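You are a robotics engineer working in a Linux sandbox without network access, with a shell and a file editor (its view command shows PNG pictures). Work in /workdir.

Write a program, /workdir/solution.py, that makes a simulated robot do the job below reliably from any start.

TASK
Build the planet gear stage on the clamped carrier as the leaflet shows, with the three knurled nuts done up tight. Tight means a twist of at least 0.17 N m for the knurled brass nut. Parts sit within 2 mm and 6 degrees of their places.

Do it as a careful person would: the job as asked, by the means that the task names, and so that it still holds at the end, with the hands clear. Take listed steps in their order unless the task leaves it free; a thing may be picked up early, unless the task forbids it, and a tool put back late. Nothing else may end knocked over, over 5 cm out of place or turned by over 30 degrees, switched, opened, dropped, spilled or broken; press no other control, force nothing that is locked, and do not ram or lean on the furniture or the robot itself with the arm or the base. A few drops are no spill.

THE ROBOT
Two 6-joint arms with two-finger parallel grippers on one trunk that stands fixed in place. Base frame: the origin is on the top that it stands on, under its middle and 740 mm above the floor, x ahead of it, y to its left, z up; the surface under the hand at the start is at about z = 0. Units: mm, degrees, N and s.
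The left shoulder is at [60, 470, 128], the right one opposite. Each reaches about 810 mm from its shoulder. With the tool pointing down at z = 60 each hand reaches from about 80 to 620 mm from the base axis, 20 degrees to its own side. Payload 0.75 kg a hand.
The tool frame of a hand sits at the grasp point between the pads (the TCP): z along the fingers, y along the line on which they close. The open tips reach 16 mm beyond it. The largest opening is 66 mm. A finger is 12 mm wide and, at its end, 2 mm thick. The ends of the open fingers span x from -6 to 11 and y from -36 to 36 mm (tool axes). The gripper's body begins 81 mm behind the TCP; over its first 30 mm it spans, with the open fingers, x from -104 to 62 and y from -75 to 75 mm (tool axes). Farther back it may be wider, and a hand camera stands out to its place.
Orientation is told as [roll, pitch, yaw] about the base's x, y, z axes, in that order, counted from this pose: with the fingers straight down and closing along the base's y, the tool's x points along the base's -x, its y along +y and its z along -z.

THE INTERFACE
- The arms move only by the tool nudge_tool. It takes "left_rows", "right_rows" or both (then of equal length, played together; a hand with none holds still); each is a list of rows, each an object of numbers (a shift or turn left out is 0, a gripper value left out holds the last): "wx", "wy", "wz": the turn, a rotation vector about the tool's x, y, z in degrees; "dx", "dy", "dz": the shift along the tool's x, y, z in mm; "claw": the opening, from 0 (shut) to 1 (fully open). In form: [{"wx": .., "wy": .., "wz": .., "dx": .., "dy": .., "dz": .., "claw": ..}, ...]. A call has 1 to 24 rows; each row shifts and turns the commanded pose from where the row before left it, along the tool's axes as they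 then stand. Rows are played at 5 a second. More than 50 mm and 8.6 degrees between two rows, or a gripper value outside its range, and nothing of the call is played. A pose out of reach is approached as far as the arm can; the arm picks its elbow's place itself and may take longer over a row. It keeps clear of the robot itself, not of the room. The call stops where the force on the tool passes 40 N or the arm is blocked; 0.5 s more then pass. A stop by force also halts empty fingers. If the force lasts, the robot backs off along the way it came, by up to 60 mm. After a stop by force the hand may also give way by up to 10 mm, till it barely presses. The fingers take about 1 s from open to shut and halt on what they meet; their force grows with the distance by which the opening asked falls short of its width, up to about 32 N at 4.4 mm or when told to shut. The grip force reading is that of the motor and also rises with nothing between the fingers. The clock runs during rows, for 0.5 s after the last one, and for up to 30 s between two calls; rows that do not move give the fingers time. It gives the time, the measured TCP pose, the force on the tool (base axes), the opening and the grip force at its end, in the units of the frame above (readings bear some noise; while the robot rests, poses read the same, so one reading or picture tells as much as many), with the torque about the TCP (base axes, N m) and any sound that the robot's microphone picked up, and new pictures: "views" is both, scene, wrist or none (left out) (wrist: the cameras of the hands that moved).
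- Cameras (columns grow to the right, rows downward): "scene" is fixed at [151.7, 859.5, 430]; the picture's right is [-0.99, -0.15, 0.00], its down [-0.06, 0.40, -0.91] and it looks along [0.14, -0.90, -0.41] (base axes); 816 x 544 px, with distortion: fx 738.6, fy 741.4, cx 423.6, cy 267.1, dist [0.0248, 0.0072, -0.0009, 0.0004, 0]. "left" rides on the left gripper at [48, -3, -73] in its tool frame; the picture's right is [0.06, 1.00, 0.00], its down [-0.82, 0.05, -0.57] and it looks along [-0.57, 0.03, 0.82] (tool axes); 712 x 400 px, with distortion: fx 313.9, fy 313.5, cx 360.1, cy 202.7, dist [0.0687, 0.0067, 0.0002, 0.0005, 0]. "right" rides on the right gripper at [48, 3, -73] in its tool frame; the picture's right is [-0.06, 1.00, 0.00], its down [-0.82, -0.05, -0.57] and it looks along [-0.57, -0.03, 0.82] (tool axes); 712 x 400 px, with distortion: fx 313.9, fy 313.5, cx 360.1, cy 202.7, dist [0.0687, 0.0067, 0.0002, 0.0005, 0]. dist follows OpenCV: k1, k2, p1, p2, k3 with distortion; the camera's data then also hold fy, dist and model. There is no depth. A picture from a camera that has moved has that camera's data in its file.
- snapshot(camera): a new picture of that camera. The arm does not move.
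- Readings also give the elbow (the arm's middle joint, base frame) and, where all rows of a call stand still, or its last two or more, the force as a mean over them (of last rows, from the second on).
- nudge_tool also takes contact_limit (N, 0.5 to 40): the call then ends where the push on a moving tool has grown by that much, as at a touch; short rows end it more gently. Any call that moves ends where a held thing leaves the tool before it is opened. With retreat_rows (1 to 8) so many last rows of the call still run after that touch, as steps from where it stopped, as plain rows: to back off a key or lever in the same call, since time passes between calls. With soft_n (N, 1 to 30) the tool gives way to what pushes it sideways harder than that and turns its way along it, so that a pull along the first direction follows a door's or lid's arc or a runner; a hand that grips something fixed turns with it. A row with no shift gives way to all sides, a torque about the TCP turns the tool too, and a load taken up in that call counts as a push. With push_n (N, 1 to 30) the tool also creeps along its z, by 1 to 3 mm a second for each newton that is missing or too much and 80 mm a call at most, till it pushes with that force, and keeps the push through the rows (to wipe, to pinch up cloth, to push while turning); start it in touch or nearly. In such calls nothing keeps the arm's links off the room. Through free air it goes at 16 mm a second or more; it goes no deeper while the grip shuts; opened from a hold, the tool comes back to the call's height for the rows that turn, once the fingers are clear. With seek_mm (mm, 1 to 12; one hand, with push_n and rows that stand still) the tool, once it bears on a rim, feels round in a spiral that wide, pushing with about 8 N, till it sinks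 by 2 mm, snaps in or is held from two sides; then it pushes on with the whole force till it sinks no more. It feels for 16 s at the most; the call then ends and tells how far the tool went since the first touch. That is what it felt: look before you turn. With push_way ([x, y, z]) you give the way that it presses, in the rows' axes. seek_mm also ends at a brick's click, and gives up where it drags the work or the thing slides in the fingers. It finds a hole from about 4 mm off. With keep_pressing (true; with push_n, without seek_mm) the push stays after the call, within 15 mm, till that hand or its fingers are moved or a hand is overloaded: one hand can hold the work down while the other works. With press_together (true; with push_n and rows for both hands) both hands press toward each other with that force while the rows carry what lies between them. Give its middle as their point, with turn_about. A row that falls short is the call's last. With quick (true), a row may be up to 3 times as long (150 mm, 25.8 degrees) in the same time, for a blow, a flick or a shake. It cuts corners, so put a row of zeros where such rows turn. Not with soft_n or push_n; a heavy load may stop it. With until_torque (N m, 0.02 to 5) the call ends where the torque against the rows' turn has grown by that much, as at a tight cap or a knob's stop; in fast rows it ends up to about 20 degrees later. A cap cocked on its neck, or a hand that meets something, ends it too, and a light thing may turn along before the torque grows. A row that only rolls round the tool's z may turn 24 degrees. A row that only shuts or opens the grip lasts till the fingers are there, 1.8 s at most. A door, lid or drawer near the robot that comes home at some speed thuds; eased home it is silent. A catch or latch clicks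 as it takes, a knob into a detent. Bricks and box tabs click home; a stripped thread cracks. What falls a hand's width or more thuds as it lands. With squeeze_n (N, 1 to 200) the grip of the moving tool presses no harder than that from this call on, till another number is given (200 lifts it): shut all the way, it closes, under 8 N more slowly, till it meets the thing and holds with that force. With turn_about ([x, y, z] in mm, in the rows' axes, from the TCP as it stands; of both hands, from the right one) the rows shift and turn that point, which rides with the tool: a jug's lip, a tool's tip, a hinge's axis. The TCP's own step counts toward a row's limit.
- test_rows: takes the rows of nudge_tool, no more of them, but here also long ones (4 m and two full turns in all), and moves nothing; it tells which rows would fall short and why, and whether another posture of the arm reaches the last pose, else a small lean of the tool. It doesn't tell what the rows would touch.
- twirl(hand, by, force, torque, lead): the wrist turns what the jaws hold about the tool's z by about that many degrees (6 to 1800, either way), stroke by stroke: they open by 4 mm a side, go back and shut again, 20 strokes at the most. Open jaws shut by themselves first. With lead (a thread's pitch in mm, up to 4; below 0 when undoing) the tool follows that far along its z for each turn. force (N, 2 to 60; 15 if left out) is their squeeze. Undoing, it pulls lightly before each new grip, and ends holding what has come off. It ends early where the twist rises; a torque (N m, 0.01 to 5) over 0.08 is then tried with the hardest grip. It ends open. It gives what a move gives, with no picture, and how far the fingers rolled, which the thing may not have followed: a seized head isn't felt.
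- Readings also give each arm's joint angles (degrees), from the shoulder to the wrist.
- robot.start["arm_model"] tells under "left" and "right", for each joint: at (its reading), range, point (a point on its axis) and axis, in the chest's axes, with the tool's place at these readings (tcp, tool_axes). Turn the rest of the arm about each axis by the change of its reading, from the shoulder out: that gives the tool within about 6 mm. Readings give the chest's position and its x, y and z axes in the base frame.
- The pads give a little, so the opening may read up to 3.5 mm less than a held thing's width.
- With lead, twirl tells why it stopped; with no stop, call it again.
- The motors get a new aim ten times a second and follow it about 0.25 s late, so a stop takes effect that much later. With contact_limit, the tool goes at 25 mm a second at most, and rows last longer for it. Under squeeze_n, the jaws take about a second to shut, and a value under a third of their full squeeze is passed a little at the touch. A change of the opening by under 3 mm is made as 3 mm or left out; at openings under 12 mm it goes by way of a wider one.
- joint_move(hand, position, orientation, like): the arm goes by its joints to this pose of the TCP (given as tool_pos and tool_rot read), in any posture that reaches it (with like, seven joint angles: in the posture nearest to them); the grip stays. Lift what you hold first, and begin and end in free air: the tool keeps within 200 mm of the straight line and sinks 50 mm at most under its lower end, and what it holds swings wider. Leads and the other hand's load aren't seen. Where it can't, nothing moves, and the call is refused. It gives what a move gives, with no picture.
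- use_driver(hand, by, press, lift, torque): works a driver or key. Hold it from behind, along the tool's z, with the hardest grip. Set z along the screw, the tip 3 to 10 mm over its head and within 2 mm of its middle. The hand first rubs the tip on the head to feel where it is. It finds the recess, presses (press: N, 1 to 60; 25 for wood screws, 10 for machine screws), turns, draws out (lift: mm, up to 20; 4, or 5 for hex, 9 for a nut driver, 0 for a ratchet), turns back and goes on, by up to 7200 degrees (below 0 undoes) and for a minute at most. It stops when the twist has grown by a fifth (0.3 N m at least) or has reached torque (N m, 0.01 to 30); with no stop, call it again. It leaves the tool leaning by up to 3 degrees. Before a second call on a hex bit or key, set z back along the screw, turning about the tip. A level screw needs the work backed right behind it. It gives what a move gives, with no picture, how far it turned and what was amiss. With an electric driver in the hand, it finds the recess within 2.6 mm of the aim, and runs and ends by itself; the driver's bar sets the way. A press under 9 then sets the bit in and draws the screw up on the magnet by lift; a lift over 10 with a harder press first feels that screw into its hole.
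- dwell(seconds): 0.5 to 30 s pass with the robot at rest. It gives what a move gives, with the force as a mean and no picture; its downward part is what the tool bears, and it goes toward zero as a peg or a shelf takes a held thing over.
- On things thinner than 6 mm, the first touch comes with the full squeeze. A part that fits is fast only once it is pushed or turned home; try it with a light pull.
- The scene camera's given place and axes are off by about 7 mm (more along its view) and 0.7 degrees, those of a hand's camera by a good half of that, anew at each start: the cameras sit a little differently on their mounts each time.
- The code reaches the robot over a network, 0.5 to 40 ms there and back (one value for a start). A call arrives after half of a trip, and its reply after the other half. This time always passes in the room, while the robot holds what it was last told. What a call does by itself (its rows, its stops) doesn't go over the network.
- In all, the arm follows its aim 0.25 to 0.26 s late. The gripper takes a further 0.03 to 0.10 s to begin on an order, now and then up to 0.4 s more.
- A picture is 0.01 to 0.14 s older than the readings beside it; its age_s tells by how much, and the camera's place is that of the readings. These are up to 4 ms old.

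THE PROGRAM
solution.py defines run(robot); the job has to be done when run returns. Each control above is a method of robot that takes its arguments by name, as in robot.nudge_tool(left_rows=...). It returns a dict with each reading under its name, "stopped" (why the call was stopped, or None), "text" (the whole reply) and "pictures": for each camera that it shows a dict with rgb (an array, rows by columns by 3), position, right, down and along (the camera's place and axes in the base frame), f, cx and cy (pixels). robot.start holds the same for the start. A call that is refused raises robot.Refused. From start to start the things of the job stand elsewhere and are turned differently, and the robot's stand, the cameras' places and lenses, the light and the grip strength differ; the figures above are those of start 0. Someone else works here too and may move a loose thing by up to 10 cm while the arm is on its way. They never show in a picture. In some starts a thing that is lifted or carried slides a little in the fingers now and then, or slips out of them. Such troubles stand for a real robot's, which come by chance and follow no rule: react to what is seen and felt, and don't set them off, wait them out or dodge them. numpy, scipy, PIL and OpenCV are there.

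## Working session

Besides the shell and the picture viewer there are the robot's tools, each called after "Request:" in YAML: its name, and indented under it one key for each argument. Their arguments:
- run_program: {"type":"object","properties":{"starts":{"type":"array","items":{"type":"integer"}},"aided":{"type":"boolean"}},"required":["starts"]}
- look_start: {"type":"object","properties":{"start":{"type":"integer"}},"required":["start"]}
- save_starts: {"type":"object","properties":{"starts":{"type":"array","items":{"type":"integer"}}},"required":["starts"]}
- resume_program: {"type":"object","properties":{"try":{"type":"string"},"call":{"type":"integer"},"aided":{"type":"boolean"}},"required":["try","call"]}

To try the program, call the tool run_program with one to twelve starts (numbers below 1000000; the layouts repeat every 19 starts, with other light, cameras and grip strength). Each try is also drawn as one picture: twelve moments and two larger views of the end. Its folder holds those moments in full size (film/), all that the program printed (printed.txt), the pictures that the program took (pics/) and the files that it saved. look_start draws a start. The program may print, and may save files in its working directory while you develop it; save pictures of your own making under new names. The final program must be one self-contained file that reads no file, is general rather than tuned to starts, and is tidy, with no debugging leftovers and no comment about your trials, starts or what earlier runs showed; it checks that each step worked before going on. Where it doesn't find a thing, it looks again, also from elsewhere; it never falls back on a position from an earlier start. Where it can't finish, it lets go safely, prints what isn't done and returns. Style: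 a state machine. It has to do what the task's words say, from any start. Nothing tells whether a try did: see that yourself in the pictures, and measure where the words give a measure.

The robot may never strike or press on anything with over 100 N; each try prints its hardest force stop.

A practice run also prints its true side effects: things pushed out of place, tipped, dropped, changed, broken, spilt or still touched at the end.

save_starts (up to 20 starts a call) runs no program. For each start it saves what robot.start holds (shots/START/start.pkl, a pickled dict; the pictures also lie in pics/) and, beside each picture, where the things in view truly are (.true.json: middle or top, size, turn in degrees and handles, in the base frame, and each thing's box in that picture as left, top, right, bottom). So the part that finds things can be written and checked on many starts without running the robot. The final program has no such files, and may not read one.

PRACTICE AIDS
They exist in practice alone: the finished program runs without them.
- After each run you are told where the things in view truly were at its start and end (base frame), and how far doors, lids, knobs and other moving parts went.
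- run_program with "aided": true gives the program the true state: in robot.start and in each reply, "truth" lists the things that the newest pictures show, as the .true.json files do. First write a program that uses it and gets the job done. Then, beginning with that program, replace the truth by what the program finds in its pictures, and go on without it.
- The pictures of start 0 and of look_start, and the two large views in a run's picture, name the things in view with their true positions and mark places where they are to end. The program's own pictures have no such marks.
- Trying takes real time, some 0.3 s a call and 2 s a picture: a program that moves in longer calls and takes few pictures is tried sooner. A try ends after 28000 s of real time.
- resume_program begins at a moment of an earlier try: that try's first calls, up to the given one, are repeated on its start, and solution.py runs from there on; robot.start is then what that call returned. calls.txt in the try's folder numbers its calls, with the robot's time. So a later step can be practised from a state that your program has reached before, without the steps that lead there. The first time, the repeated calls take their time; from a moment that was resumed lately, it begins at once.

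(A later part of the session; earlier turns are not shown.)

```bash
cd /workdir; cat src/60_arm.py; cat dev/hooks.py dev/rec.py dev/tonut.py dev/tosun.py
```

```text
# ---------------------------------------------------------------- one arm

class Blocked(Exception):
    """A move could not be made, or was stopped on its way."""


class Slipped(Exception):
    """The part has left the fingers."""


class Arm:
    """Moves one hand to true poses and looks through its camera."""

    ROW_SHIFT, ROW_TURN, ROW_ROLL, ROWS = 40.0, 7.8, 23.0, 23
    EMPTY = 4.0         # shut fingers that stand wider than this hold something
    BENT = 55.0         # the elbow's angle from which on the arm is not stretched
    LAG = np.array([0.14, -0.3, -0.1, 0.05, -0.2, -0.05])   # by which the joints trail their command in a descent
    PLAY = np.array([0.27, 0.35, 0.85, 0.1, 0.0, 0.1])      # what friction adds to it when they turn back
    LOAD_PLAY = np.array([0, 0.18, 0, 0, 0, 0])             # and how that grows with each N m that they bear

    def __init__(self, robot, hand, calibration):
        self.robot, self.hand, self.calibration = robot, hand, calibration
        self.chain = Chain(robot.start, hand)
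        self.angles = np.array(robot.start[f'{hand}_joint angles'])[JOINTS]
        self.laden = False
        self.least_bend = 46.0      # with the elbow straighter than this, the joints' friction may read as a blow
        self.usual_lag = self.LAG
        self.read(robot.start)
        self.resync()
        self.mount, self.mount_score = None, -1.0
        self.find_mount()

    def read(self, reply):
        angles = np.array(reply[f'{self.hand}_joint angles'])[JOINTS]
        self.calibration.travelled(self.hand, angles - self.angles)
        turn = Rotation.from_euler('xyz', reply[f'{self.hand}_tool_rot'], degrees=True).as_matrix()
        self.read_tool = pose(turn @ TOOL_DOWN, reply[f'{self.hand}_tool_pos'])
        self.angles = angles
        self.opening = reply[f'{self.hand}_opening']
        self.force = np.array(reply[f'{self.hand}_wrist_force'])
        self.torque = np.array(reply[f'{self.hand}_wrist_torque'])
        self.picture = reply.get('pictures', {}).get(self.hand)

    def resync(self):
        """After a call that chose its own end, the commanded pose is only about the measured one."""
        self.command, self.lag, self.anchored = self.angles, self.usual_lag, False

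    def anchor(self):
        """Makes the commanded pose known again, by a move on the spot."""
        frame = self.chain.forward(self.command)
        orientation = Rotation.from_matrix(frame[:3, :3] @ TOOL_DOWN.T).as_euler('xyz', degrees=True)
        try:
            self.read(self.robot.joint_move(hand=self.hand, position=frame[:3, 3].tolist(), orientation=orientation.tolist(),
                                            like=np.insert(self.command, 2, 0).tolist()))
        except self.robot.Refused:
            return
        self.anchored = True

    @property
    def error(self):
        return self.calibration.error(self.hand, self.chain, self.angles)

    @property
    def tool(self):
        """The tool's true pose."""
        return self.chain.forward(self.angles + self.error) @ inverse(self.chain.forward(self.angles)) @ self.read_tool

    @property
    def stretched(self):
        return self.angles[2] < self.BENT

    def joints_for(self, target):
        """The readings at which the tool truly has this pose."""
        angles = self.chain.solve(target)
        angles = angles - self.calibration.error(self.hand, self.chain, angles - self.error)
        if self.chain.margins(angles).min() < -1:
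            raise Blocked(f'the {self.hand} hand cannot reach {np.round(target[:3, 3])}')
        return angles

    def margins(self, targets):
        """About how far each joint stays from its limits at each of many poses."""
        return self.chain.margins(self.chain.solve(targets) - self.error)

    def within_reach(self, target, bend=Chain.LOW[2] + 3):
        """The pose, drawn towards the shoulder and turned as far as the arm's length and its joints' limits call for."""
        inward = unit((self.chain.shoulder - wrist_of(target)) * (1, 1, 0))
        targets = np.array([shifted(target, inward * by) for by in range(0, 200, 4)])
        target = targets[np.argmax(self.chain.solve(targets)[:, 2] - self.error[2] > bend)]
        for _ in range(20):
            angles = self.chain.solve(target) - self.error
            past = (angles - np.clip(angles, self.chain.LOW, self.chain.HIGH)) * (0, 0, 0, 1, 1, 1)
            if past.any():
                target = pose(self.chain.forward(angles - 1.5 * np.sign(past) + self.error)[:3, :3], target[:3, 3])
        return target

    def nudge(self, rows, look=False, **options):
        """Plays rows; tells whether the call ran to its end."""
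        if look:
            rows, options = rows + [{}], dict(options, views='wrist')
        reply = self.robot.nudge_tool(**{f'{self.hand}_rows': rows}, **options)
        self.read(reply)
        whole = not reply['stopped'] and not any('out of reach' in key for key in reply)
        if not whole:
            self.resync()
        if 'force' in str(reply['stopped']) and self.stretched:
            self.least_bend = max(self.least_bend, self.BENT + 3)
        if self.laden and (self.opening < self.EMPTY or 'left the tool' in str(reply['stopped'])):
            raise Slipped()
        return whole

    def play(self, legs, end, opening=None, look=False, **options):
        """Sends the command through lists of poses, a call for each, to these joint angles."""
        frame, self.command = self.chain.forward(self.command), end
        for leg in legs:
            rows = [row for a, b in zip([frame] + leg, leg) for row in self.rows(a, b)]
            frame = leg[-1]
            if opening is not None and leg is legs[0]:
                rows[0]['claw'] = float(min(opening / FULL_OPENING, 1))
            for first in range(0, len(rows), self.ROWS):
                last = leg is legs[-1] and first + self.ROWS >= len(rows)
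                if not self.nudge(rows[first:first + self.ROWS], look and last, **options):
                    return False
        return True

    @staticmethod
    def rows(a, b):
        """The fewest rows that lead from one pose to another."""
        step = step_between(a, b)
        count = int(max(norm(step[:3]) / 48, norm(step[3:]) / 8.4)) + 1
        frames = [stepped(a, step * share) for share in np.linspace(0, 1, count + 1)]
        steps = [inverse(here) @ there for here, there in zip(frames, frames[1:])]
        return [dict(zip(('dx', 'dy', 'dz', 'wx', 'wy', 'wz'), map(float, np.r_[s[:3, 3], rotvec(s)]))) for s in steps]

    def path(self, start, end, inward, shares):
        """Poses between two sets of joint angles; the wrist goes straight, or by inward nearer to the shoulder."""
        first, last = self.chain.forward(start), self.chain.forward(end)
        ends = np.array([wrist_of(first), wrist_of(last)]) - self.chain.shoulder
        inner = min(200.0, *np.linalg.norm(ends[:, :2], axis=1))
        frames = []
        for share in shares:
            turn = self.chain.forward(start + share * (end - start))[:3, :3]
            out = (ends[0] + share * (ends[1] - ends[0])) * (1, 1, 0)
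            place = self.chain.shoulder + unit(out) * max(norm(out) - inward * np.sin(np.pi * share), inner)
            place += HAND_LENGTH * turn[:, 2]
            frames.append(pose(turn, [*place[:2], first[2, 3] + share * (last[2, 3] - first[2, 3])]))
        return frames

    def legs(self, start, end, pace, inward):
        """The poses of the rows along a path: one eased list for each call."""
        samples = self.path(start, end, inward, np.linspace(0, 1, 13))
        steps = np.array([step_between(a, b) for a, b in zip(samples, samples[1:])])
        length = 12 * max(np.linalg.norm(steps[:, :3], axis=1).max() / pace,
                          np.linalg.norm(steps[:, 3:], axis=1).max() / self.ROW_TURN)
        calls = int(length // 20) + 1
        for count in range(1, self.ROWS):
            speeds = np.minimum(np.minimum(np.arange(1, count + 1), np.arange(count, 0, -1)), 3) / 3
            if speeds.sum() >= length / calls:
                break
        return [self.path(start, end, inward, (call + np.cumsum(speeds) / speeds.sum()) / calls) for call in range(calls)]

    def go(self, target, pace=ROW_SHIFT, inward=0.0, **options):
        """Moves to a true pose, allowing for the joints' friction; pace is the longest step of a row."""
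        goal = self.joints_for(target)
        play = self.PLAY + self.LOAD_PLAY * self.chain.load(goal)
        self.lag, trail = self.usual_lag, self.usual_lag - play * (goal - self.angles < -0.15)
        if not self.play(self.legs(self.angles + trail, goal + trail, pace, inward), goal + trail, **options):
            raise Blocked(f'the {self.hand} arm was stopped on its way')

    def rise(self, by, pace=25.0, **options):
        """Goes straight up as far as the arm can, and from there on as nearly so as it can."""
        targets = np.array([shifted(self.tool, UP * height) for height in np.linspace(0, by, 11)])
        straight = np.cumprod((self.margins(targets) > (-1, -1, 3, 0, 0, 0)).all(-1)).sum()
        if 2 < straight < len(targets):
            self.go(targets[straight - 1], pace)
        self.go(self.within_reach(targets[-1]), pace, **options)

    def dip(self, target, rise=0.0, circle=0.0, twist=0.0, about=None, **options):
        """Comes straight down towards a pose, aiming off by the lag that the joints have shown.

        With rise, it first goes up to so far over the pose, so that every joint comes the same way again.
        With circle, it ends in a small round, which shakes what it holds into a hole.
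        With twist, it ends in a turn to and fro about the vertical through the point about.
        """
        goal = self.joints_for(target)
        rates = self.chain.rates(goal)
        end, path = goal + self.lag, []
        if rise:
            back = np.array([0.55, 1.9, 0, 0, 0, 0])
            top = self.chain.solve(shifted(self.chain.forward(end), rise * UP))
            path = [self.command - (0, back[1] + 0.5, 0, 0, 0, 0), top - back, top - back, top]
        start = path[-1] if path else self.command
        count = int(np.clip(abs(rates[2] @ (end - start)) / 2.5 + 1, 2, 10))
        path += [start + (end - start) * np.sin(share) for share in np.linspace(0, 1.3, count + 1)[1:-1]] + [end]
        frames = [self.chain.forward(angles) for angles in path]
        last = frames[-1]
        if circle:
            frames += [shifted(last, np.r_[polar(circle, angle), 0]) for angle in range(0, 420, 60)] + [last]
        if twist:
            frames += [spun(last, twist * share, last[:3, 3] + about - target[:3, 3])
                       for share in (0.5, 1, 0.5, 0, -0.5, -1, -0.5, 0)]
        if not self.play([frames], end, **options):
            raise Blocked(f'the {self.hand} arm was stopped on its way down')

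    def probe(self, target, **options):
        """Dips to a pose in free air, and learns from where the tool comes to rest."""
        self.dip(target, rise=11, **options)
        self.usual_lag = self.usual_lag + 0.3 * np.clip(self.command - self.angles - self.usual_lag, -1, 1)
        self.learn_lag(target)

    def learn_lag(self, target, share=0.6):
        """Takes note that the last dip should have ended at this pose."""
        miss = np.linalg.solve(self.chain.rates(self.angles), step_between(self.tool, target))
        self.lag = self.lag + share * np.clip(miss, -2.5, 2.5)

    def roll(self, angle, step=ROW_ROLL, still=0, look=False):
        """Turns the wrist alone, clockwise as the hand sees it, step degrees a row, and then stands still for some rows."""
        count = int(abs(angle) / step) + 2
        speeds = np.minimum(np.minimum(np.arange(1, count + 1), np.arange(count, 0, -1)), 2)
        rows = [{'wz': float(turn)} for turn in angle * speeds / speeds.sum()] + [{}] * still
        self.command = self.command + (0, 0, 0, 0, 0, angle * self.chain.signs[5])
        if not self.nudge(rows, look):
            raise Blocked(f'the {self.hand} wrist was stopped in its turn')

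    @property
    def twist(self):
        """The torque (N m) with which what it holds resists a clockwise turn."""
        return -float(self.torque @ self.read_tool[:3, 2])

    def grip(self, opening, **options):
        self.laden = False
        self.nudge([{'claw': float(min(opening / FULL_OPENING, 1))}], **options)

    def raw_view(self):
        """The picture that came with the last move, or a new one."""
        if self.picture is None:
            self.picture = self.robot.snapshot(camera=self.hand)['pictures'][self.hand]
        return View(self.picture)

    def find_mount(self):
        """Finds how the camera truly sits, from the open fingers in its picture."""
        mount, score = camera_mount(self.raw_view(), self.read_tool, self.opening)
        if score > self.mount_score:
            self.mount, self.mount_score = mount, score

    def view(self):
        view = self.raw_view()
        view.camera = self.tool @ self.mount
        blank_fingers(view, self.tool, self.opening)
        return view

    def sight(self, view, shape, frame, on_carrier, scatter, least, cover=()):
        """Finds the carrier or the watched part in the view; a fit that scores least tunes the calibration."""
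        rates = self.calibration.sensitivity(self.hand, self.chain, self.angles, frame, on_carrier)
        spread = self.calibration.spread(rates, scatter)
        fit = view.find(shape, frame, spread, cover)
        if fit.score >= least:
            seen = inverse(view.camera) @ fit.pose
            self.calibration.update(rates, spread, step_between(frame, fit.pose), fit.info)
            view.camera = self.tool @ self.mount
            fit.pose = view.camera @ seen
        return fit


import functools,traceback
def wrap_method(cls,name,after):
    f=getattr(cls,name)
    @functools.wraps(f)
    def g(s,*a,**k):
        o=f(s,*a,**k); after(s,o,*a,**k); return o
    setattr(cls,name,g)
def tru(job,near):
    t=truth(job.slot.kind.name,near,25) if job.todo else None
    return '' if t is None else 'TRUE %s %s t%s y%s'%(np.array(t[0][:2]),t[1],t[2],t[3])
JOB=[None]
def _sight(a,fit,view,shape,frame,on_carrier,scatter,least,cover=()):
    trace('  see','car' if on_carrier else 'part','%.2f n%d'%(fit.score,fit.count),step_between(frame,fit.pose)[[0,1,2,5]],'' if on_carrier else tru(JOB[0],fit.pose[:3,3]))
    if not on_carrier or fit.score<.4: shot('car' if on_carrier else 'part',view,[(shape,fit.pose,cover)])
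wrap_method(Arm,'sight',_sight)
def _dip(a,o,target,rise=0,circle=0,twist=0,**k):
    j=JOB[0]; x=''
    if j.held is not None and not j.move.rest: x='h %.1f off %.1f tilt %.1f'%(j.height-j.slot.entry,j.offset,tilt_of(a.tool@j.held))
    trace('  dip','r'*bool(rise)+'c'*bool(circle)+'t'*bool(twist),step_between(target,a.tool)[:3],x,'F',a.force)
wrap_method(Arm,'dip',_dip)
wrap_method(Arm,'grip',lambda a,o,opening,**k: trace('  grip %.0f -> %.1f'%(opening,a.opening)))
wrap_method(Arm,'roll',lambda a,o,angle,*r,**k: trace('  roll %.0f'%angle,'twist %.2f'%a.twist,'open %.1f'%a.opening,'z %.1f'%a.tool[2,3],'F',a.force) if abs(angle)>12 else None)
wrap_method(Job,'judge',lambda j,o,tw: trace('  judge',(tw*100).round().astype(int),len(j.stalls),'moved',(j.arm.tool[:3,3]-j.stroke_start()[:3,3])) if len(tw)>1 else None)
def _nudge(a,whole,rows,*r,**k):
    if not whole: o=Rec.now.log[-1][2]; trace('  STOP',str(o['stopped'])[:110],[x[:150] for x in o if 'reach' in x])
    if rows==[{}]*3: trace('    twist %.2f'%a.twist,'open %.1f'%a.opening)
wrap_method(Arm,'nudge',_nudge)
_find=View.find; FITS=[]
def _f2(s,*a,**k): o=_find(s,*a,**k); FITS.append((a[0],o)); del FITS[:-9]; return o
View.find=_f2
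_held=Job.see_held
def _h2(j,view):
    before=j.held; FITS.clear(); ok=_held(j,view); trace('  held %.2f/%.2f n%d'%(FITS[0][1].score,max([f[1].score for f in FITS[1:]]+[0]),FITS[-1][1].count),step_between(before,j.held),'h %.1f sw %.0f'%(j.height-j.slot.entry,j.swung)); shot('held',view,[(j.move.part.shape,j.arm.tool@j.held@pose(None,UP*j.slot.kind.height/2))]); return ok
Job.see_held=_h2
def _placed(j,fit,view,height,leeway):
    trace('  placed %.2f n%d'%(fit.score,fit.count),step_between(j.slot_pose(j.slot.seat),fit.pose),tru(j,fit.pose[:3,3])); shot('placed',view,[(j.slot.kind.shape,fit.pose,[(j.table.built,j.carrier)])])
wrap_method(Job,'see_placed',_placed)
def _take(t,found,view):
    if t.stray:
        trace('  leads',[(round(float(p.score),2),p.place.round().tolist(),float(p.level)) for p in t.leads])
    a=JOB[0].arm; os.makedirs('vw',exist_ok=True); pickle.dump(dict(camera=view.camera,tool=a.tool,opening=a.opening,truth=Rec.now.last.get('truth'),png=cv2.imencode('.png',view.rgb.astype(np.uint8))[1],pic={k:x for k,x in a.picture.items() if k!='rgb'},carrier=t.calibration.carrier),open('vw/%04d.pkl'%Rec.now.n,'wb')) if t.stray else None
wrap_method(Table,'take_in',_take)
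wrap_method(Job,'setback',lambda j,o,state,trouble: trace('SETBACK',j.setbacks,trouble,'at',j.arm.tool[:3,3]))
def _fetch(p,m,slot,parts,active):
    if m.arm: trace('PLAN',slot.kind.name,m.arm.hand,'cost %.1f'%m.cost,'at',m.part.place,'tilt',m.part.tilt,'score %.2f'%m.part.score,'lean %.0f'%lean_of(m.part.frame@m.hold),'span %.0f'%m.part.span(m.hold),'-> %s tilt %.0f lean %.0f'%(m.rest.place,m.rest.tilt,lean_of(m.rest.frame@m.hold)) if m.rest else '')
    else: trace('NOPLAN',slot.kind.name,[(q.place,q.tilt,q.score) for q in parts])
wrap_method(Planner,'fetch',_fetch)
wrap_method(Planner,'strokes',lambda p,m,*a: trace('STROKES',m.arm and m.arm.hand,m.cost,m.span,m.arm and lean_of(m.hold)))
_step=Job.step
def _s2(j):
    if j.state in (State.CHOOSE,State.INSPECT,State.CARRY,State.REACH_NUT,State.LOST,State.SET_DOWN,State.CHECK): dump(j,'ck_%d.pkl'%Rec.now.n); Rec.now.save()
    trace('STATE',j.state.name,16-len(j.todo)); _step(j)
Job.step=_s2
def run(robot):
    r=Rec(robot)
    try:
        if 'arm_model' not in robot.start or robot.start['t']>0:
            name,n=open('/workdir/dev/resume.txt').read().split(); job=undump(f'/workdir/runs/{name}/ck_{n}.pkl'); r.n=int(n)
            for a in job.arms: a.read(robot.start)
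        else: job=Job(r)
        JOB[0]=job; globals().get('prepare',lambda job:None)(job); job.run(); trace('END',len(job.todo),job.trouble)
    except Exception:
        trace(traceback.format_exc()); print('CRASH')
    finally:
        r.save(); print(round(time.time()-r.t0),round(r.t))
def _toppled():
    k=JOB[0].slot.kind.name; return [(x['centre'],x['tilt'],x['yaw']) for x in Rec.now.last.get('truth',[]) if NAMES.get(x['name'])==k and (x['tilt']>3 or k not in 'pin bush planet nut')]
wrap_method(Table,'take_in',lambda t,found,view: trace('  truly',_toppled()) if t.stray else None)
def _keep(view):
    a=JOB[0].arm; os.makedirs('vw',exist_ok=True); pickle.dump(dict(camera=view.camera,tool=a.tool,opening=a.opening,truth=Rec.now.last.get('truth'),png=cv2.imencode('.png',view.rgb.astype(np.uint8))[1],pic={k:x for k,x in a.picture.items() if k!='rgb'},carrier=JOB[0].carrier,held=JOB[0].held,part=(lambda p:p and (p.kind.name,p.tilt,p.place,p.heading,p.level))(getattr(JOB[0].move,'part',None))),open('vw/%04d.pkl'%Rec.now.n,'wb'))
wrap_method(Job,'look_at',lambda j,view,*a:view and _keep(view))
_ex=examine
def examine(views,part):
    p=_ex(views,part); shot('exa',views[0],[(p.shape,p.middle)]); os.rename('ov/%04d_exa.jpg'%Rec.now.n,'ov/%04d_top.jpg'%Rec.now.n); shot('side',views[1],[(p.shape,p.middle)]); trace('  EXAMINED',p.kind.name,p.tilt,'heading %.0f'%wrap(p.heading),p.middle[:3,3],'level %.1f score %.2f'%(p.level,p.score),'truly',_toppled()); return p
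_exb=examine_broad
def examine_broad(views,part):
    p=_exb(views,part); shot('exa',views[0],[(p.shape,p.middle)]); os.rename('ov/%04d_exa.jpg'%Rec.now.n,'ov/%04d_top.jpg'%Rec.now.n); shot('side',views[1],[(p.shape,p.middle)]); trace('  EXAMINED',p.kind.name,'cant',np.array(p.cant),'heading %.0f'%wrap(p.heading),p.middle[:3,3],'level %.1f score %.2f'%(p.level,p.score),'truly',_toppled()); return p
def _sp(j,o,view):
    p=j.move.part
    if p.tilt or p.perched: _keep(view); trace('  lying',o,'%.2f'%p.score,p.middle[:3,3],'%.0f'%wrap(p.heading),_toppled()); shot('lying',view,[(p.shape,p.middle)])
wrap_method(Job,'see_part',_sp)
wrap_method(Job,'see_held',lambda j,o,view:(_keep(view),trace('    held tilt %.0f'%tilt_of(j.arm.tool@j.held),apply(j.arm.tool@j.held,UP*j.slot.kind.height/2),'truly',[x for x in _toppled() if x[0][2]>30])) if j.move.part.tilt else None)
wrap_method(Job,'set_down',lambda j,o:trace('  SET',j.move.rest.tilt,j.move.rest.place))

def _ring(j,o):
    T=Rec.now.last.get('truth') or []; r=[t['centre'][:2] for t in T if t['name']=='toothed ring gear']; p=[t['centre'][:2] for t in T if t['name'] in('planet pin','sun gear shaft','carrier top plate','sun shaft bearing') and t['centre'][2]>28]
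    trace('  RING',j.astray,np.subtract(r[0],np.mean(p,0)) if r and p else '',[t['yaw'] for t in T if t['name'] in('toothed ring gear','planet gear')],o.name)
_otr=opening_to_ring
def opening_to_ring(tool,give):
    o=_otr(tool,give); trace('  PUSHING to',o,'give',give,'radius %.1f z %.1f lean %.0f'%(norm(tool[:2,3]),tool[2,3],lean_of(tool)),'from',unit((JOB[0].carrier[:3,:3]@tool[:3,3])[:2])); return o
wrap_method(Job,'centre',_ring)
import pickle, time, os, sys
np.set_printoptions(precision=1,suppress=True,linewidth=200)
_f=open('out.txt','w') if '/runs/' in os.getcwd() else sys.stdout
class Rec:
    now=None
    def __init__(s,robot,n=0):
        s.r=robot; s.n=n; s.Refused=robot.Refused; s.start=robot.start; s.log=[('start',{},s.strip(robot.start))]; s.t=0; s.t0=time.time(); s.last=dict(robot.start); Rec.now=s
    def strip(s,o): return {**o,'pictures':{a:{x:y for x,y in b.items() if x!='rgb'} for a,b in o.get('pictures',{}).items()}}
    def __getattr__(s,n):
        if n.startswith('__'): raise AttributeError(n)
        def f(**k):
            o=getattr(s.r,n)(**k); s.n+=1; s.log.append((n,k,s.strip(o))); s.t=o.get('t',s.t); s.last.update(o); return o
        return f
    def __reduce__(s): return (_rec,())
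    def save(s): pickle.dump(s.log,open('log.pkl','wb'))
def _rec(): return Rec.now
def trace(*a):
    r=Rec.now; _f.write('%d %.0fs '%(r.n,r.t)+' '.join('%.2f'%x if isinstance(x,float) else str(x) for x in a)+'\n'); _f.flush()
def shot(name,view,items):
    im=(255*(np.clip(view.rgb[...,::-1],0,255)/255)**.75).astype(np.uint8); im=cv2.resize(im,None,fx=2,fy=2,interpolation=cv2.INTER_CUBIC)
    for it in items:
        p,t,w=view.edges(*it)
        if len(p)==0: continue
        off,tr,_=view.match(it[1],p,t,w,2)
        for (u,v),t in zip(view.project(apply(it[1],p))*2+.5,tr/w): cv2.circle(im,(int(u*16),int(v*16)),12,(0,255,0) if t>.4 else (0,0,255),-1,cv2.LINE_AA,4)
    os.makedirs('ov',exist_ok=True); cv2.imwrite('ov/%04d_%s.jpg'%(Rec.now.n,name),im)
NAMES={'planet pin':'pin','flanged bronze bush':'bush','planet gear':'planet','toothed ring gear':'ring','sun gear shaft':'sun','carrier top plate':'plate','sun shaft bearing':'bearing','knurled brass nut':'nut'}
def truth(name,near,within=40):
    T=[t for t in Rec.now.last.get('truth',[]) if NAMES.get(t['name'])==name and norm(np.subtract(t['centre'][:2],near[:2]))<within]
    if not T: return None
    t=min(T,key=lambda t:norm(np.subtract(t['centre'][:2],near[:2]))); return (t['centre'],t['foot_top_z'],t['tilt'],t['yaw'])
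class _P(pickle.Pickler):
    def persistent_id(s,o):
        if isinstance(o,type) and globals().get(o.__name__) is o and o.__module__==_P.__module__: return ('c',o.__name__)
        if isinstance(o,Kind): return ('k',o.name)
        if isinstance(o,Rec): return ('r','')
        if isinstance(o,State): return ('s',o.name)
class _U(pickle.Unpickler):
    def persistent_load(s,p): return globals()[p[1]] if p[0]=='c' else Rec.now if p[0]=='r' else State[p[1]] if p[0]=='s' else next(k for k in KINDS if k.name==p[1])
import io
def _make(c,d):
    o=object.__new__(c); o.__dict__.update(d); return o
class _P(_P):
    def persistent_id(s,o):
        if o is _make: return ('c','_make')
        return super().persistent_id(o)
    def reducer_override(s,o):
        if not isinstance(o,type) and type(o).__module__==_P.__module__ and hasattr(o,'__dict__') and not callable(o): return (_make,(type(o),{}),{k:v for k,v in o.__dict__.items() if k not in('picture','last_view')})
        return NotImplemented
def dump(o,name):
    with open(name,'wb') as f: _P(f).dump(o)
def undump(name): return _U(open(name,'rb')).load()
_ch=Job.choose
Job.choose=lambda j:State.END if j.slot.kind is NUT else _ch(j)
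_ch=Job.choose
Job.choose=lambda j:State.END if j.slot.kind is SUN else _ch(j)
wrap_method(Arm,'nudge',lambda a,whole,rows,*r,**k: trace('    n%d'%len(rows),a.angles,'cmd',a.command-a.angles,'F',a.force,'open %.1f'%a.opening,[ (x['centre'],x['tilt']) for x in Rec.now.last.get('truth',[]) if x['name']=='toothed ring gear']) if JOB[0] and JOB[0].slot.kind is RING else None)
```

```bash
cd /workdir; sed -n 1,380p src/80_job.py
```

```text
# ---------------------------------------------------------------- the job

class State(Enum):
    LOCATE = auto()     # find the carrier
    CALIBRATE = auto()  # show it to both hands' cameras
    SEARCH = auto()     # look over the table
    INSPECT = auto()    # look from above and from the side at what may be a stray part
    CHOOSE = auto()     # pick a part for the next slot, and a way to take it
    APPROACH = auto()   # bring the hand over the part and make sure of it
    GRASP = auto()
    CARRY = auto()
    SET_DOWN = auto()   # leave the part where, or as, it is better to take
    INSERT = auto()     # feel for the hole, pin or stud
    LOWER = auto()      # bring the part down to its seat and let go
    START_NUT = auto()  # turn a nut onto its thread before the fingers first let go of it
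    REACH_NUT = auto()  # bring the hand that can turn it best over it
    TURN_NUT = auto()   # one stroke of the wrist
    CHECK = auto()      # see that the part sits
    PRESS = auto()
    CENTRE = auto()     # see that the ring lies in the middle of its play
    PUSH = auto()
    TURN_SUN = auto()   # free a ring that will not be pushed
    LOST = auto()       # the part has left the fingers
    BACK_OFF = auto()   # a move was stopped
    END = auto()


class Job:
    """The state machine; each state is the method of its name, which returns the next state."""

    SCATTER = [0.4, 0.4, 0.4, 0.12, 0.12, 0.08]     # of the carrier's seen pose, beyond what the calibration explains
    SNUG = 0.17             # N m, as read: a nut that resists so much has met its seat
    TIGHT = 0.23            # N m, as read: the twist asked for, and what the wrist's friction may add
    STRONG = 0.28           # N m, as read: what strong fingers give before they ride over the knurl
    STALLS = 8              # strokes at its seat, each of which still takes a nut a degree or two further
    SWUNG = 15              # degrees by which a part may tip in the fingers before it is set down and taken anew
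    PATIENCE = 24           # setbacks for one slot

    def __init__(self, robot):
        self.calibration = Calibration()
        self.arms = [Arm(robot, hand, self.calibration) for hand in HANDS]
        self.table = Table(self.calibration)
        self.survey = Survey(self.arms)
        self.planner = Planner(self.arms, self.table)
        self.state, self.resume = State.LOCATE, State.LOCATE
        self.todo = leaflet()
        self.arm = None         # the one at work
        self.move = None
        self.held = None        # the pose of the part in the fingers, in the tool's axes
        self.seen = None        # the pose in which the part was last seen on the carrier
        self.setbacks = self.searches = self.presses = self.sun_turns = 0
        self.astray = np.zeros(2)   # how far the ring lay from the middle when it was last seen
        self.ring_shifted = False   # whether it may have shifted since
        self.pushes = []        # the side of each push at the ring, and by how much the arm was taken to yield in it
        self.turned = 0.0       # degrees through which the nut at hand has been run down
        self.stalls = []        # the greatest twist of each stroke in which it stood fast
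        self.trouble = None

    def run(self):
        while self.state is not State.END:
            self.step()
        self.end()

    def step(self):
        try:
            self.state = getattr(self, self.state.name.lower())()
        except Slipped:
            self.state = self.setback(State.LOST, 'it slipped from the fingers')
        except Blocked as blocked:
            if self.state is not State.BACK_OFF:
                self.resume = self.state
            self.state = self.setback(State.BACK_OFF, str(blocked))

    def setback(self, state, trouble):
        self.setbacks, self.trouble = self.setbacks + 1, trouble
        return state if self.setbacks < self.PATIENCE else State.END

    # ---- where things are

    @property
    def slot(self):
        return self.todo[0]

    @property
    def carrier(self):
        return self.calibration.carrier

    def standing(self, part):
        return shifted(part.frame, self.calibration.table * UP)

    @property
    def grasp_pose(self):
        return self.standing(self.move.part) @ self.move.hold

    def slot_pose(self, height):
        return self.slot.frame(self.carrier, height, self.move.turn)

    def aim(self, height):
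        """The tool's pose that puts the foot of the held part at a height in its slot."""
        return self.slot_pose(height) @ inverse(self.held)

    @property
    def height(self):
        return (self.arm.tool @ self.held)[2, 3] - self.calibration.table

    @property
    def seen_height(self):
        return self.seen[2, 3] - self.calibration.table

    @property
    def offset(self):
        return norm((self.arm.tool @ self.held)[:2, 3] - self.slot_pose(0)[:2, 3])

    # ---- looking

    def see_carrier(self, view):
        cover = [] if self.held is None else [(self.slot.kind.shape, self.arm.tool @ self.held)]
        return self.arm.sight(view, self.table.built, self.carrier, True, self.SCATTER, 0.3, cover).score >= 0.3

    def see_part(self, view):
        """Finds the part that is to be taken anew; tells whether it is there."""
        part = self.move.part
        if part.lying or part.perched:
            return self.settles(view, 4)
        scatter = [0.3, 0.3, 0.8, 1, 1, 3 if part.period else 0.1]
        fit = self.arm.sight(view, part.shape, shifted(part.middle, self.calibration.table * UP), False, scatter, 0.25)
        if fit.score >= 0.25:
            part.place = self.calibration.watched[:2, 3]
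            part.face(fit.pose)
        return fit.score >= 0.25

    def settles(self, view, leeway):
        """The same for a part that has fallen over or lies on other things."""
        part = self.move.part
        return settle(view if part.perched else self.table.blank_known(view, part.kind, part), part, leeway) > 0.4

    def see_held(self, view):
        """Finds how the part sits in the fingers, also if it has slid or swung; tells whether it was seen.

        One that was taken lying shows little more than its end, so only its slide along itself is found.
        """
        def fitted(swing, spread, turn):
            start, axes = pose(rot([0, swing, 0]) @ held[:3, :3], held[:3, 3]), np.kron(np.eye(2), turn[:3, :3])
            return view.find(shape, tool @ start, axes @ np.diag(np.square(spread)) @ axes.T)

        def merit(fit):
            """Seen edge on, or if it is a pin end on, a part's rims run together and fit too easily."""
            sight = apply(inverse(fit.pose), view.eye)
            aslant, facing = norm(unit(sight)[:2]), abs(unit(sight)[2])
            return fit.score * min(2.5 * facing, 0.5 + 1.5 * aslant if part.kind is PIN else 1, 1)

        part, tool = self.move.part, self.arm.tool
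        pinch = pose(None, apply(inverse(self.held), [3, 0, TIP - part.kind.hold / 2]))
        shape, held = part.shape.moved(*(UP * part.kind.height / 2 - pinch[:3, 3])), self.held @ pinch
        if part.lying:
            fit = fitted(0, [1.5, 1.5, 5, 0.7, 0.7, 0.7], tool @ held)
        else:
            roll = 5 if part.kind is RING else 1.5
            fit = fitted(0, [1, 0.5, 1, roll / 2, 2, 1.5], tool)
            for swings, gain in (([0], 0.08), ([-50, -30, -15, 15, 30, 50], 0.12)):
                slid = max((fitted(swing, [3, 0.7, 4.5, roll, 10, 4], tool) for swing in swings), key=merit)
                fit = slid if merit(slid) > fit.score + gain else fit
                if fit.score > 0.42:
                    break
        if fit.score > 0.3:
            self.held = inverse(tool) @ fit.pose @ inverse(pinch)
        return fit.score > 0.3

    def see_work(self):
        view = self.arm.view()
        self.see_carrier(view)
        self.see_held(view)

    def see_placed(self, view, height, leeway):
        """The fit of the part that was let go at about this height in its slot."""
        spread = np.diag(np.square([1.0, 1, leeway, 2, 2, 2]))
        return view.find(self.slot.kind.shape, self.slot_pose(height), spread, [(self.table.built, self.carrier)])

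    # ---- moving

    @property
    def arms_in_turn(self):
        return sorted(self.arms, key=lambda arm: arm is not self.arm)

    def use(self, arm):
        """Puts an arm to work, after the other has made room."""
        for other in self.arms:
            if other is not arm and self.arm is not arm:
                self.arm = other
                self.travel(outlook(other, 0, 230, 0), opening=FULL_OPENING)
        self.arm = arm

    def hand_points(self):
        points = np.vstack([BODY, finger_points(self.arm.opening)])
        if self.held is not None:
            points = np.vstack([points, apply(self.held, self.slot.kind.hoops).reshape(-1, 3)[::3]])
        return points

    def too_low(self, tool):
        """By how much the hand or its load would hang under the height of travel."""
        return CLEAR - apply(tool, self.hand_points())[:, 2].min()

    def travel(self, target, opening=None, look=False):
        """Goes to a pose at the height of travel, and round whatever stands higher."""
        arm = self.arm
        if self.too_low(arm.tool) > 15:
            arm.rise(self.too_low(arm.tool))
        if not arm.anchored:
            arm.anchor()
        descends = self.too_low(target) > 15
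        over = arm.within_reach(shifted(target, UP * self.too_low(target) * descends))
        inward = self.planner.inward(arm, over, self.hand_points())
        arm.go(over, inward=inward, opening=opening, look=look and not descends)
        if descends:
            arm.go(arm.within_reach(target), pace=20, look=look)

    def withdraw(self):
        """Lifts the hand clear of the work; a stretched arm sags as it sets off, so it is drawn in slowly."""
        arm = self.arm
        if self.too_low(arm.tool) > 10:
            arm.rise(self.too_low(arm.tool), pace=12)
        over = shifted(arm.tool, UP * max(self.too_low(arm.tool) + 30, 0))
        arm.go(arm.within_reach(over, Arm.BENT), pace=8)

    def home_in(self, target, aside, below, above):
        """Dips to a pose, which target() gives, until the tool is near enough; tells whether it is."""
        for _ in range(5):
            miss = self.arm.tool[:3, 3] - target()[:3, 3]
            if norm(miss[:2]) < aside and -below < miss[2] < above:
                return True
            self.arm.probe(target())
        return norm(self.arm.tool[:3, 3] - target()[:3, 3]) < 2 * aside

    def let_go(self, opening):
        self.arm.grip(opening)
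        self.held = None

    # ---- the states

    def locate(self):
        """Looks for the carrier, first where both hands can work."""
        self.use(self.arms[1])
        self.survey.suspect(0.05, np.array([290.0, 0.0]), 110)
        while not self.survey.done:
            arm, tool = self.survey.next_view(self.arm)
            self.use(arm)
            self.travel(tool, opening=FULL_OPENING, look=True)
            arm.find_mount()
            frame = locate_carrier(arm.view())
            if frame is not None:
                self.calibration.state[Calibration.CARRIER] = (*frame[:2, 3], 0, yaw_of(frame))
                if self.see_carrier(arm.view()):
                    return State.CALIBRATE
        self.trouble = 'the carrier was not found'
        return State.END

    def calibrate(self):
        for arm in self.arms_in_turn:
            self.use(arm)
            for back, height in ((130, 200), (50, 120)):
                out = unit((self.carrier[:3, 3] - arm.chain.shoulder) * (1, 1, 0))
                tool = pose(rot([0, 0, bearing_of(out)]) @ TOOL_DOWN, self.carrier[:3, 3] - back * out + height * UP)
                tools = np.array([shifted(tool, (ahead, 0, 0)) for ahead in range(0, 100, 5)])
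                self.travel(tools[np.argmax(arm.margins(tools)[:, 0] > 2)], opening=FULL_OPENING, look=True)
                if back > 100:
                    arm.find_mount()
                view = arm.view()
                self.see_carrier(view)
                self.table.take_in(view)
        self.survey.suspect(1.0)
        return State.SEARCH

    def lacks(self, kind):
        return len(self.table.credible(kind)) < sum(slot.kind is kind for slot in self.todo)

    def search(self):
        """The first search covers the whole table; later ones end when the part, or a lead to it, is found."""
        table, kind = self.table, self.slot.kind
        while not self.survey.done and (not self.searches or self.lacks(kind) and not table.leads):
            arm, tool = self.survey.next_view(self.arm)
            self.use(arm)
            self.travel(tool, opening=FULL_OPENING, look=True)
            table.take_in(arm.view())
        self.searches += 1
        return State.INSPECT if self.lacks(kind) and table.leads else State.CHOOSE

    def inspect(self):
        table, beside = self.table, None
        lead = table.next_lead()
        above = self.look_at(lead, [-UP], self.arms_in_turn)
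        if above:
            table.take_in(above)
            lead = table.next_lead(lead)
            heading = aligned(above, replace(lead, tilt=90), 15).heading
            beside = self.look_at(lead, [np.r_[polar(1, heading + turn), -1] for turn in (-90, 90)], [self.arm]) or above
        if beside and lead.kind.broad:
            part = examine_broad([above, beside], lead)
        else:
            part = beside and examine([table.blank_known(view, lead.kind) for view in (above, beside)], lead)
        if not part or part.score < (0.53 if lead.kind.broad else 0.45 if lead.sure else 0.6):
            table.blanks.append(lead.place)
            return State.SEARCH
        part = replace(part, score=2.0, sure=True)
        table.forget(part)
        table.parts.append(part)
        return State.CHOOSE

    def choose(self):
        if self.ring_shifted:
            return State.CENTRE
        if not self.todo:
            return State.END
        kind = self.slot.kind
        parts = self.table.credible(kind)[:sum(slot.kind is kind for slot in self.todo)]
        parts = [part for part in parts if part.score > min(0.3, parts[0].score / 2)]
        parts = [part for part in parts if part.tilt or part.level] or parts
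        self.move = self.planner.fetch(self.slot, parts, self.arm)
        if np.isfinite(self.move.cost):
            self.table.lose(None)
            return State.APPROACH
        self.setbacks += 5
        self.table.parts = [part for part in self.table.parts if part not in parts]
        self.table.lose(kind)
        self.survey.suspect(1.0)
        return self.setback(State.SEARCH, 'it lies out of reach' if parts else 'it was not found')

    def look_at(self, lead, ways, arms):
        """A view of a lead from near, or None if no arm can get there."""
        arm, tool = self.planner.overlook(lead.middle[:3, 3], ways, arms)
        if arm is None:
            return None
        self.use(arm)
        self.travel(tool, opening=FULL_OPENING, look=True)
        return arm.view()

    def approach(self):
        move, part = self.move, self.move.part
        self.use(move.arm)
        self.travel(self.grasp_pose @ HOVER @ pose(None, [30 * part.lying, 0, 0]), opening=FULL_OPENING, look=True)
        view = self.arm.view()
        if not self.confirms(view):
            return self.missing('it was not where it had been seen')
        self.calibration.watch(part.place, 5)
        self.see_part(view)
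        over = apply(part.frame, part.kind.hoops)[..., 2].max() - apply(self.grasp_pose, [3, 0, TIP])[2] + 10
        self.arm.go(shifted(self.grasp_pose, over * UP), pace=25, opening=part.opening(move.hold), look=True)
        return State.GRASP if self.see_part(self.arm.view()) else self.missing('it was not where it had been seen')

    def confirms(self, view):
        """Whether the view shows the part that is to be taken, rather than nothing or something else."""
        part = self.move.part
        if part.tilt or part.level:
            return self.settles(view, 8)
        seen = [other for other in self.table.take_in(view) if overlap(other, part)]
        fits = settle(view, part, 8) > 0.35 or any(map(part.resembles, seen))
        return fits and all(part.resembles(other) or other.score < max(part.score + 0.15, 0.45) for other in seen)

    def missing(self, trouble):
        """The part is not where, or not as, it was seen."""
        part = self.move.part
        self.table.parts = [other for other in self.table.parts if not (part.resembles(other) or other.tilt or other.level)]
        self.table.lose(part.kind)
        self.planner.shunned.append((self.move.arm, self.grasp_pose))
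        self.survey.suspect(0.3, part.place)
        return self.setback(State.SEARCH, trouble)

    def grasp(self):
        arm, part, hold = self.arm, self.move.part, self.move.hold
        arm.probe(self.grasp_pose, look=True)
        self.see_part(arm.view())
        self.home_in(lambda: self.grasp_pose, 2.0, 2.5, 1.5)
        arm.grip(0, squeeze_n=200)
        if not min(part.kind.width, part.span(hold)) - 4 < arm.opening < part.span(hold) + 3:
            self.let_go(part.opening(hold))
            return self.missing('the fingers did not close on it')
        arm.laden = True
        self.table.forget(part)
        self.held = inverse(arm.tool) @ self.standing(part)
        self.held[1, 3] -= apply(self.held @ hold, [3, 0, TIP - 3])[1]
        arm.rise(max(self.too_low(arm.tool), 30), look=True)
```

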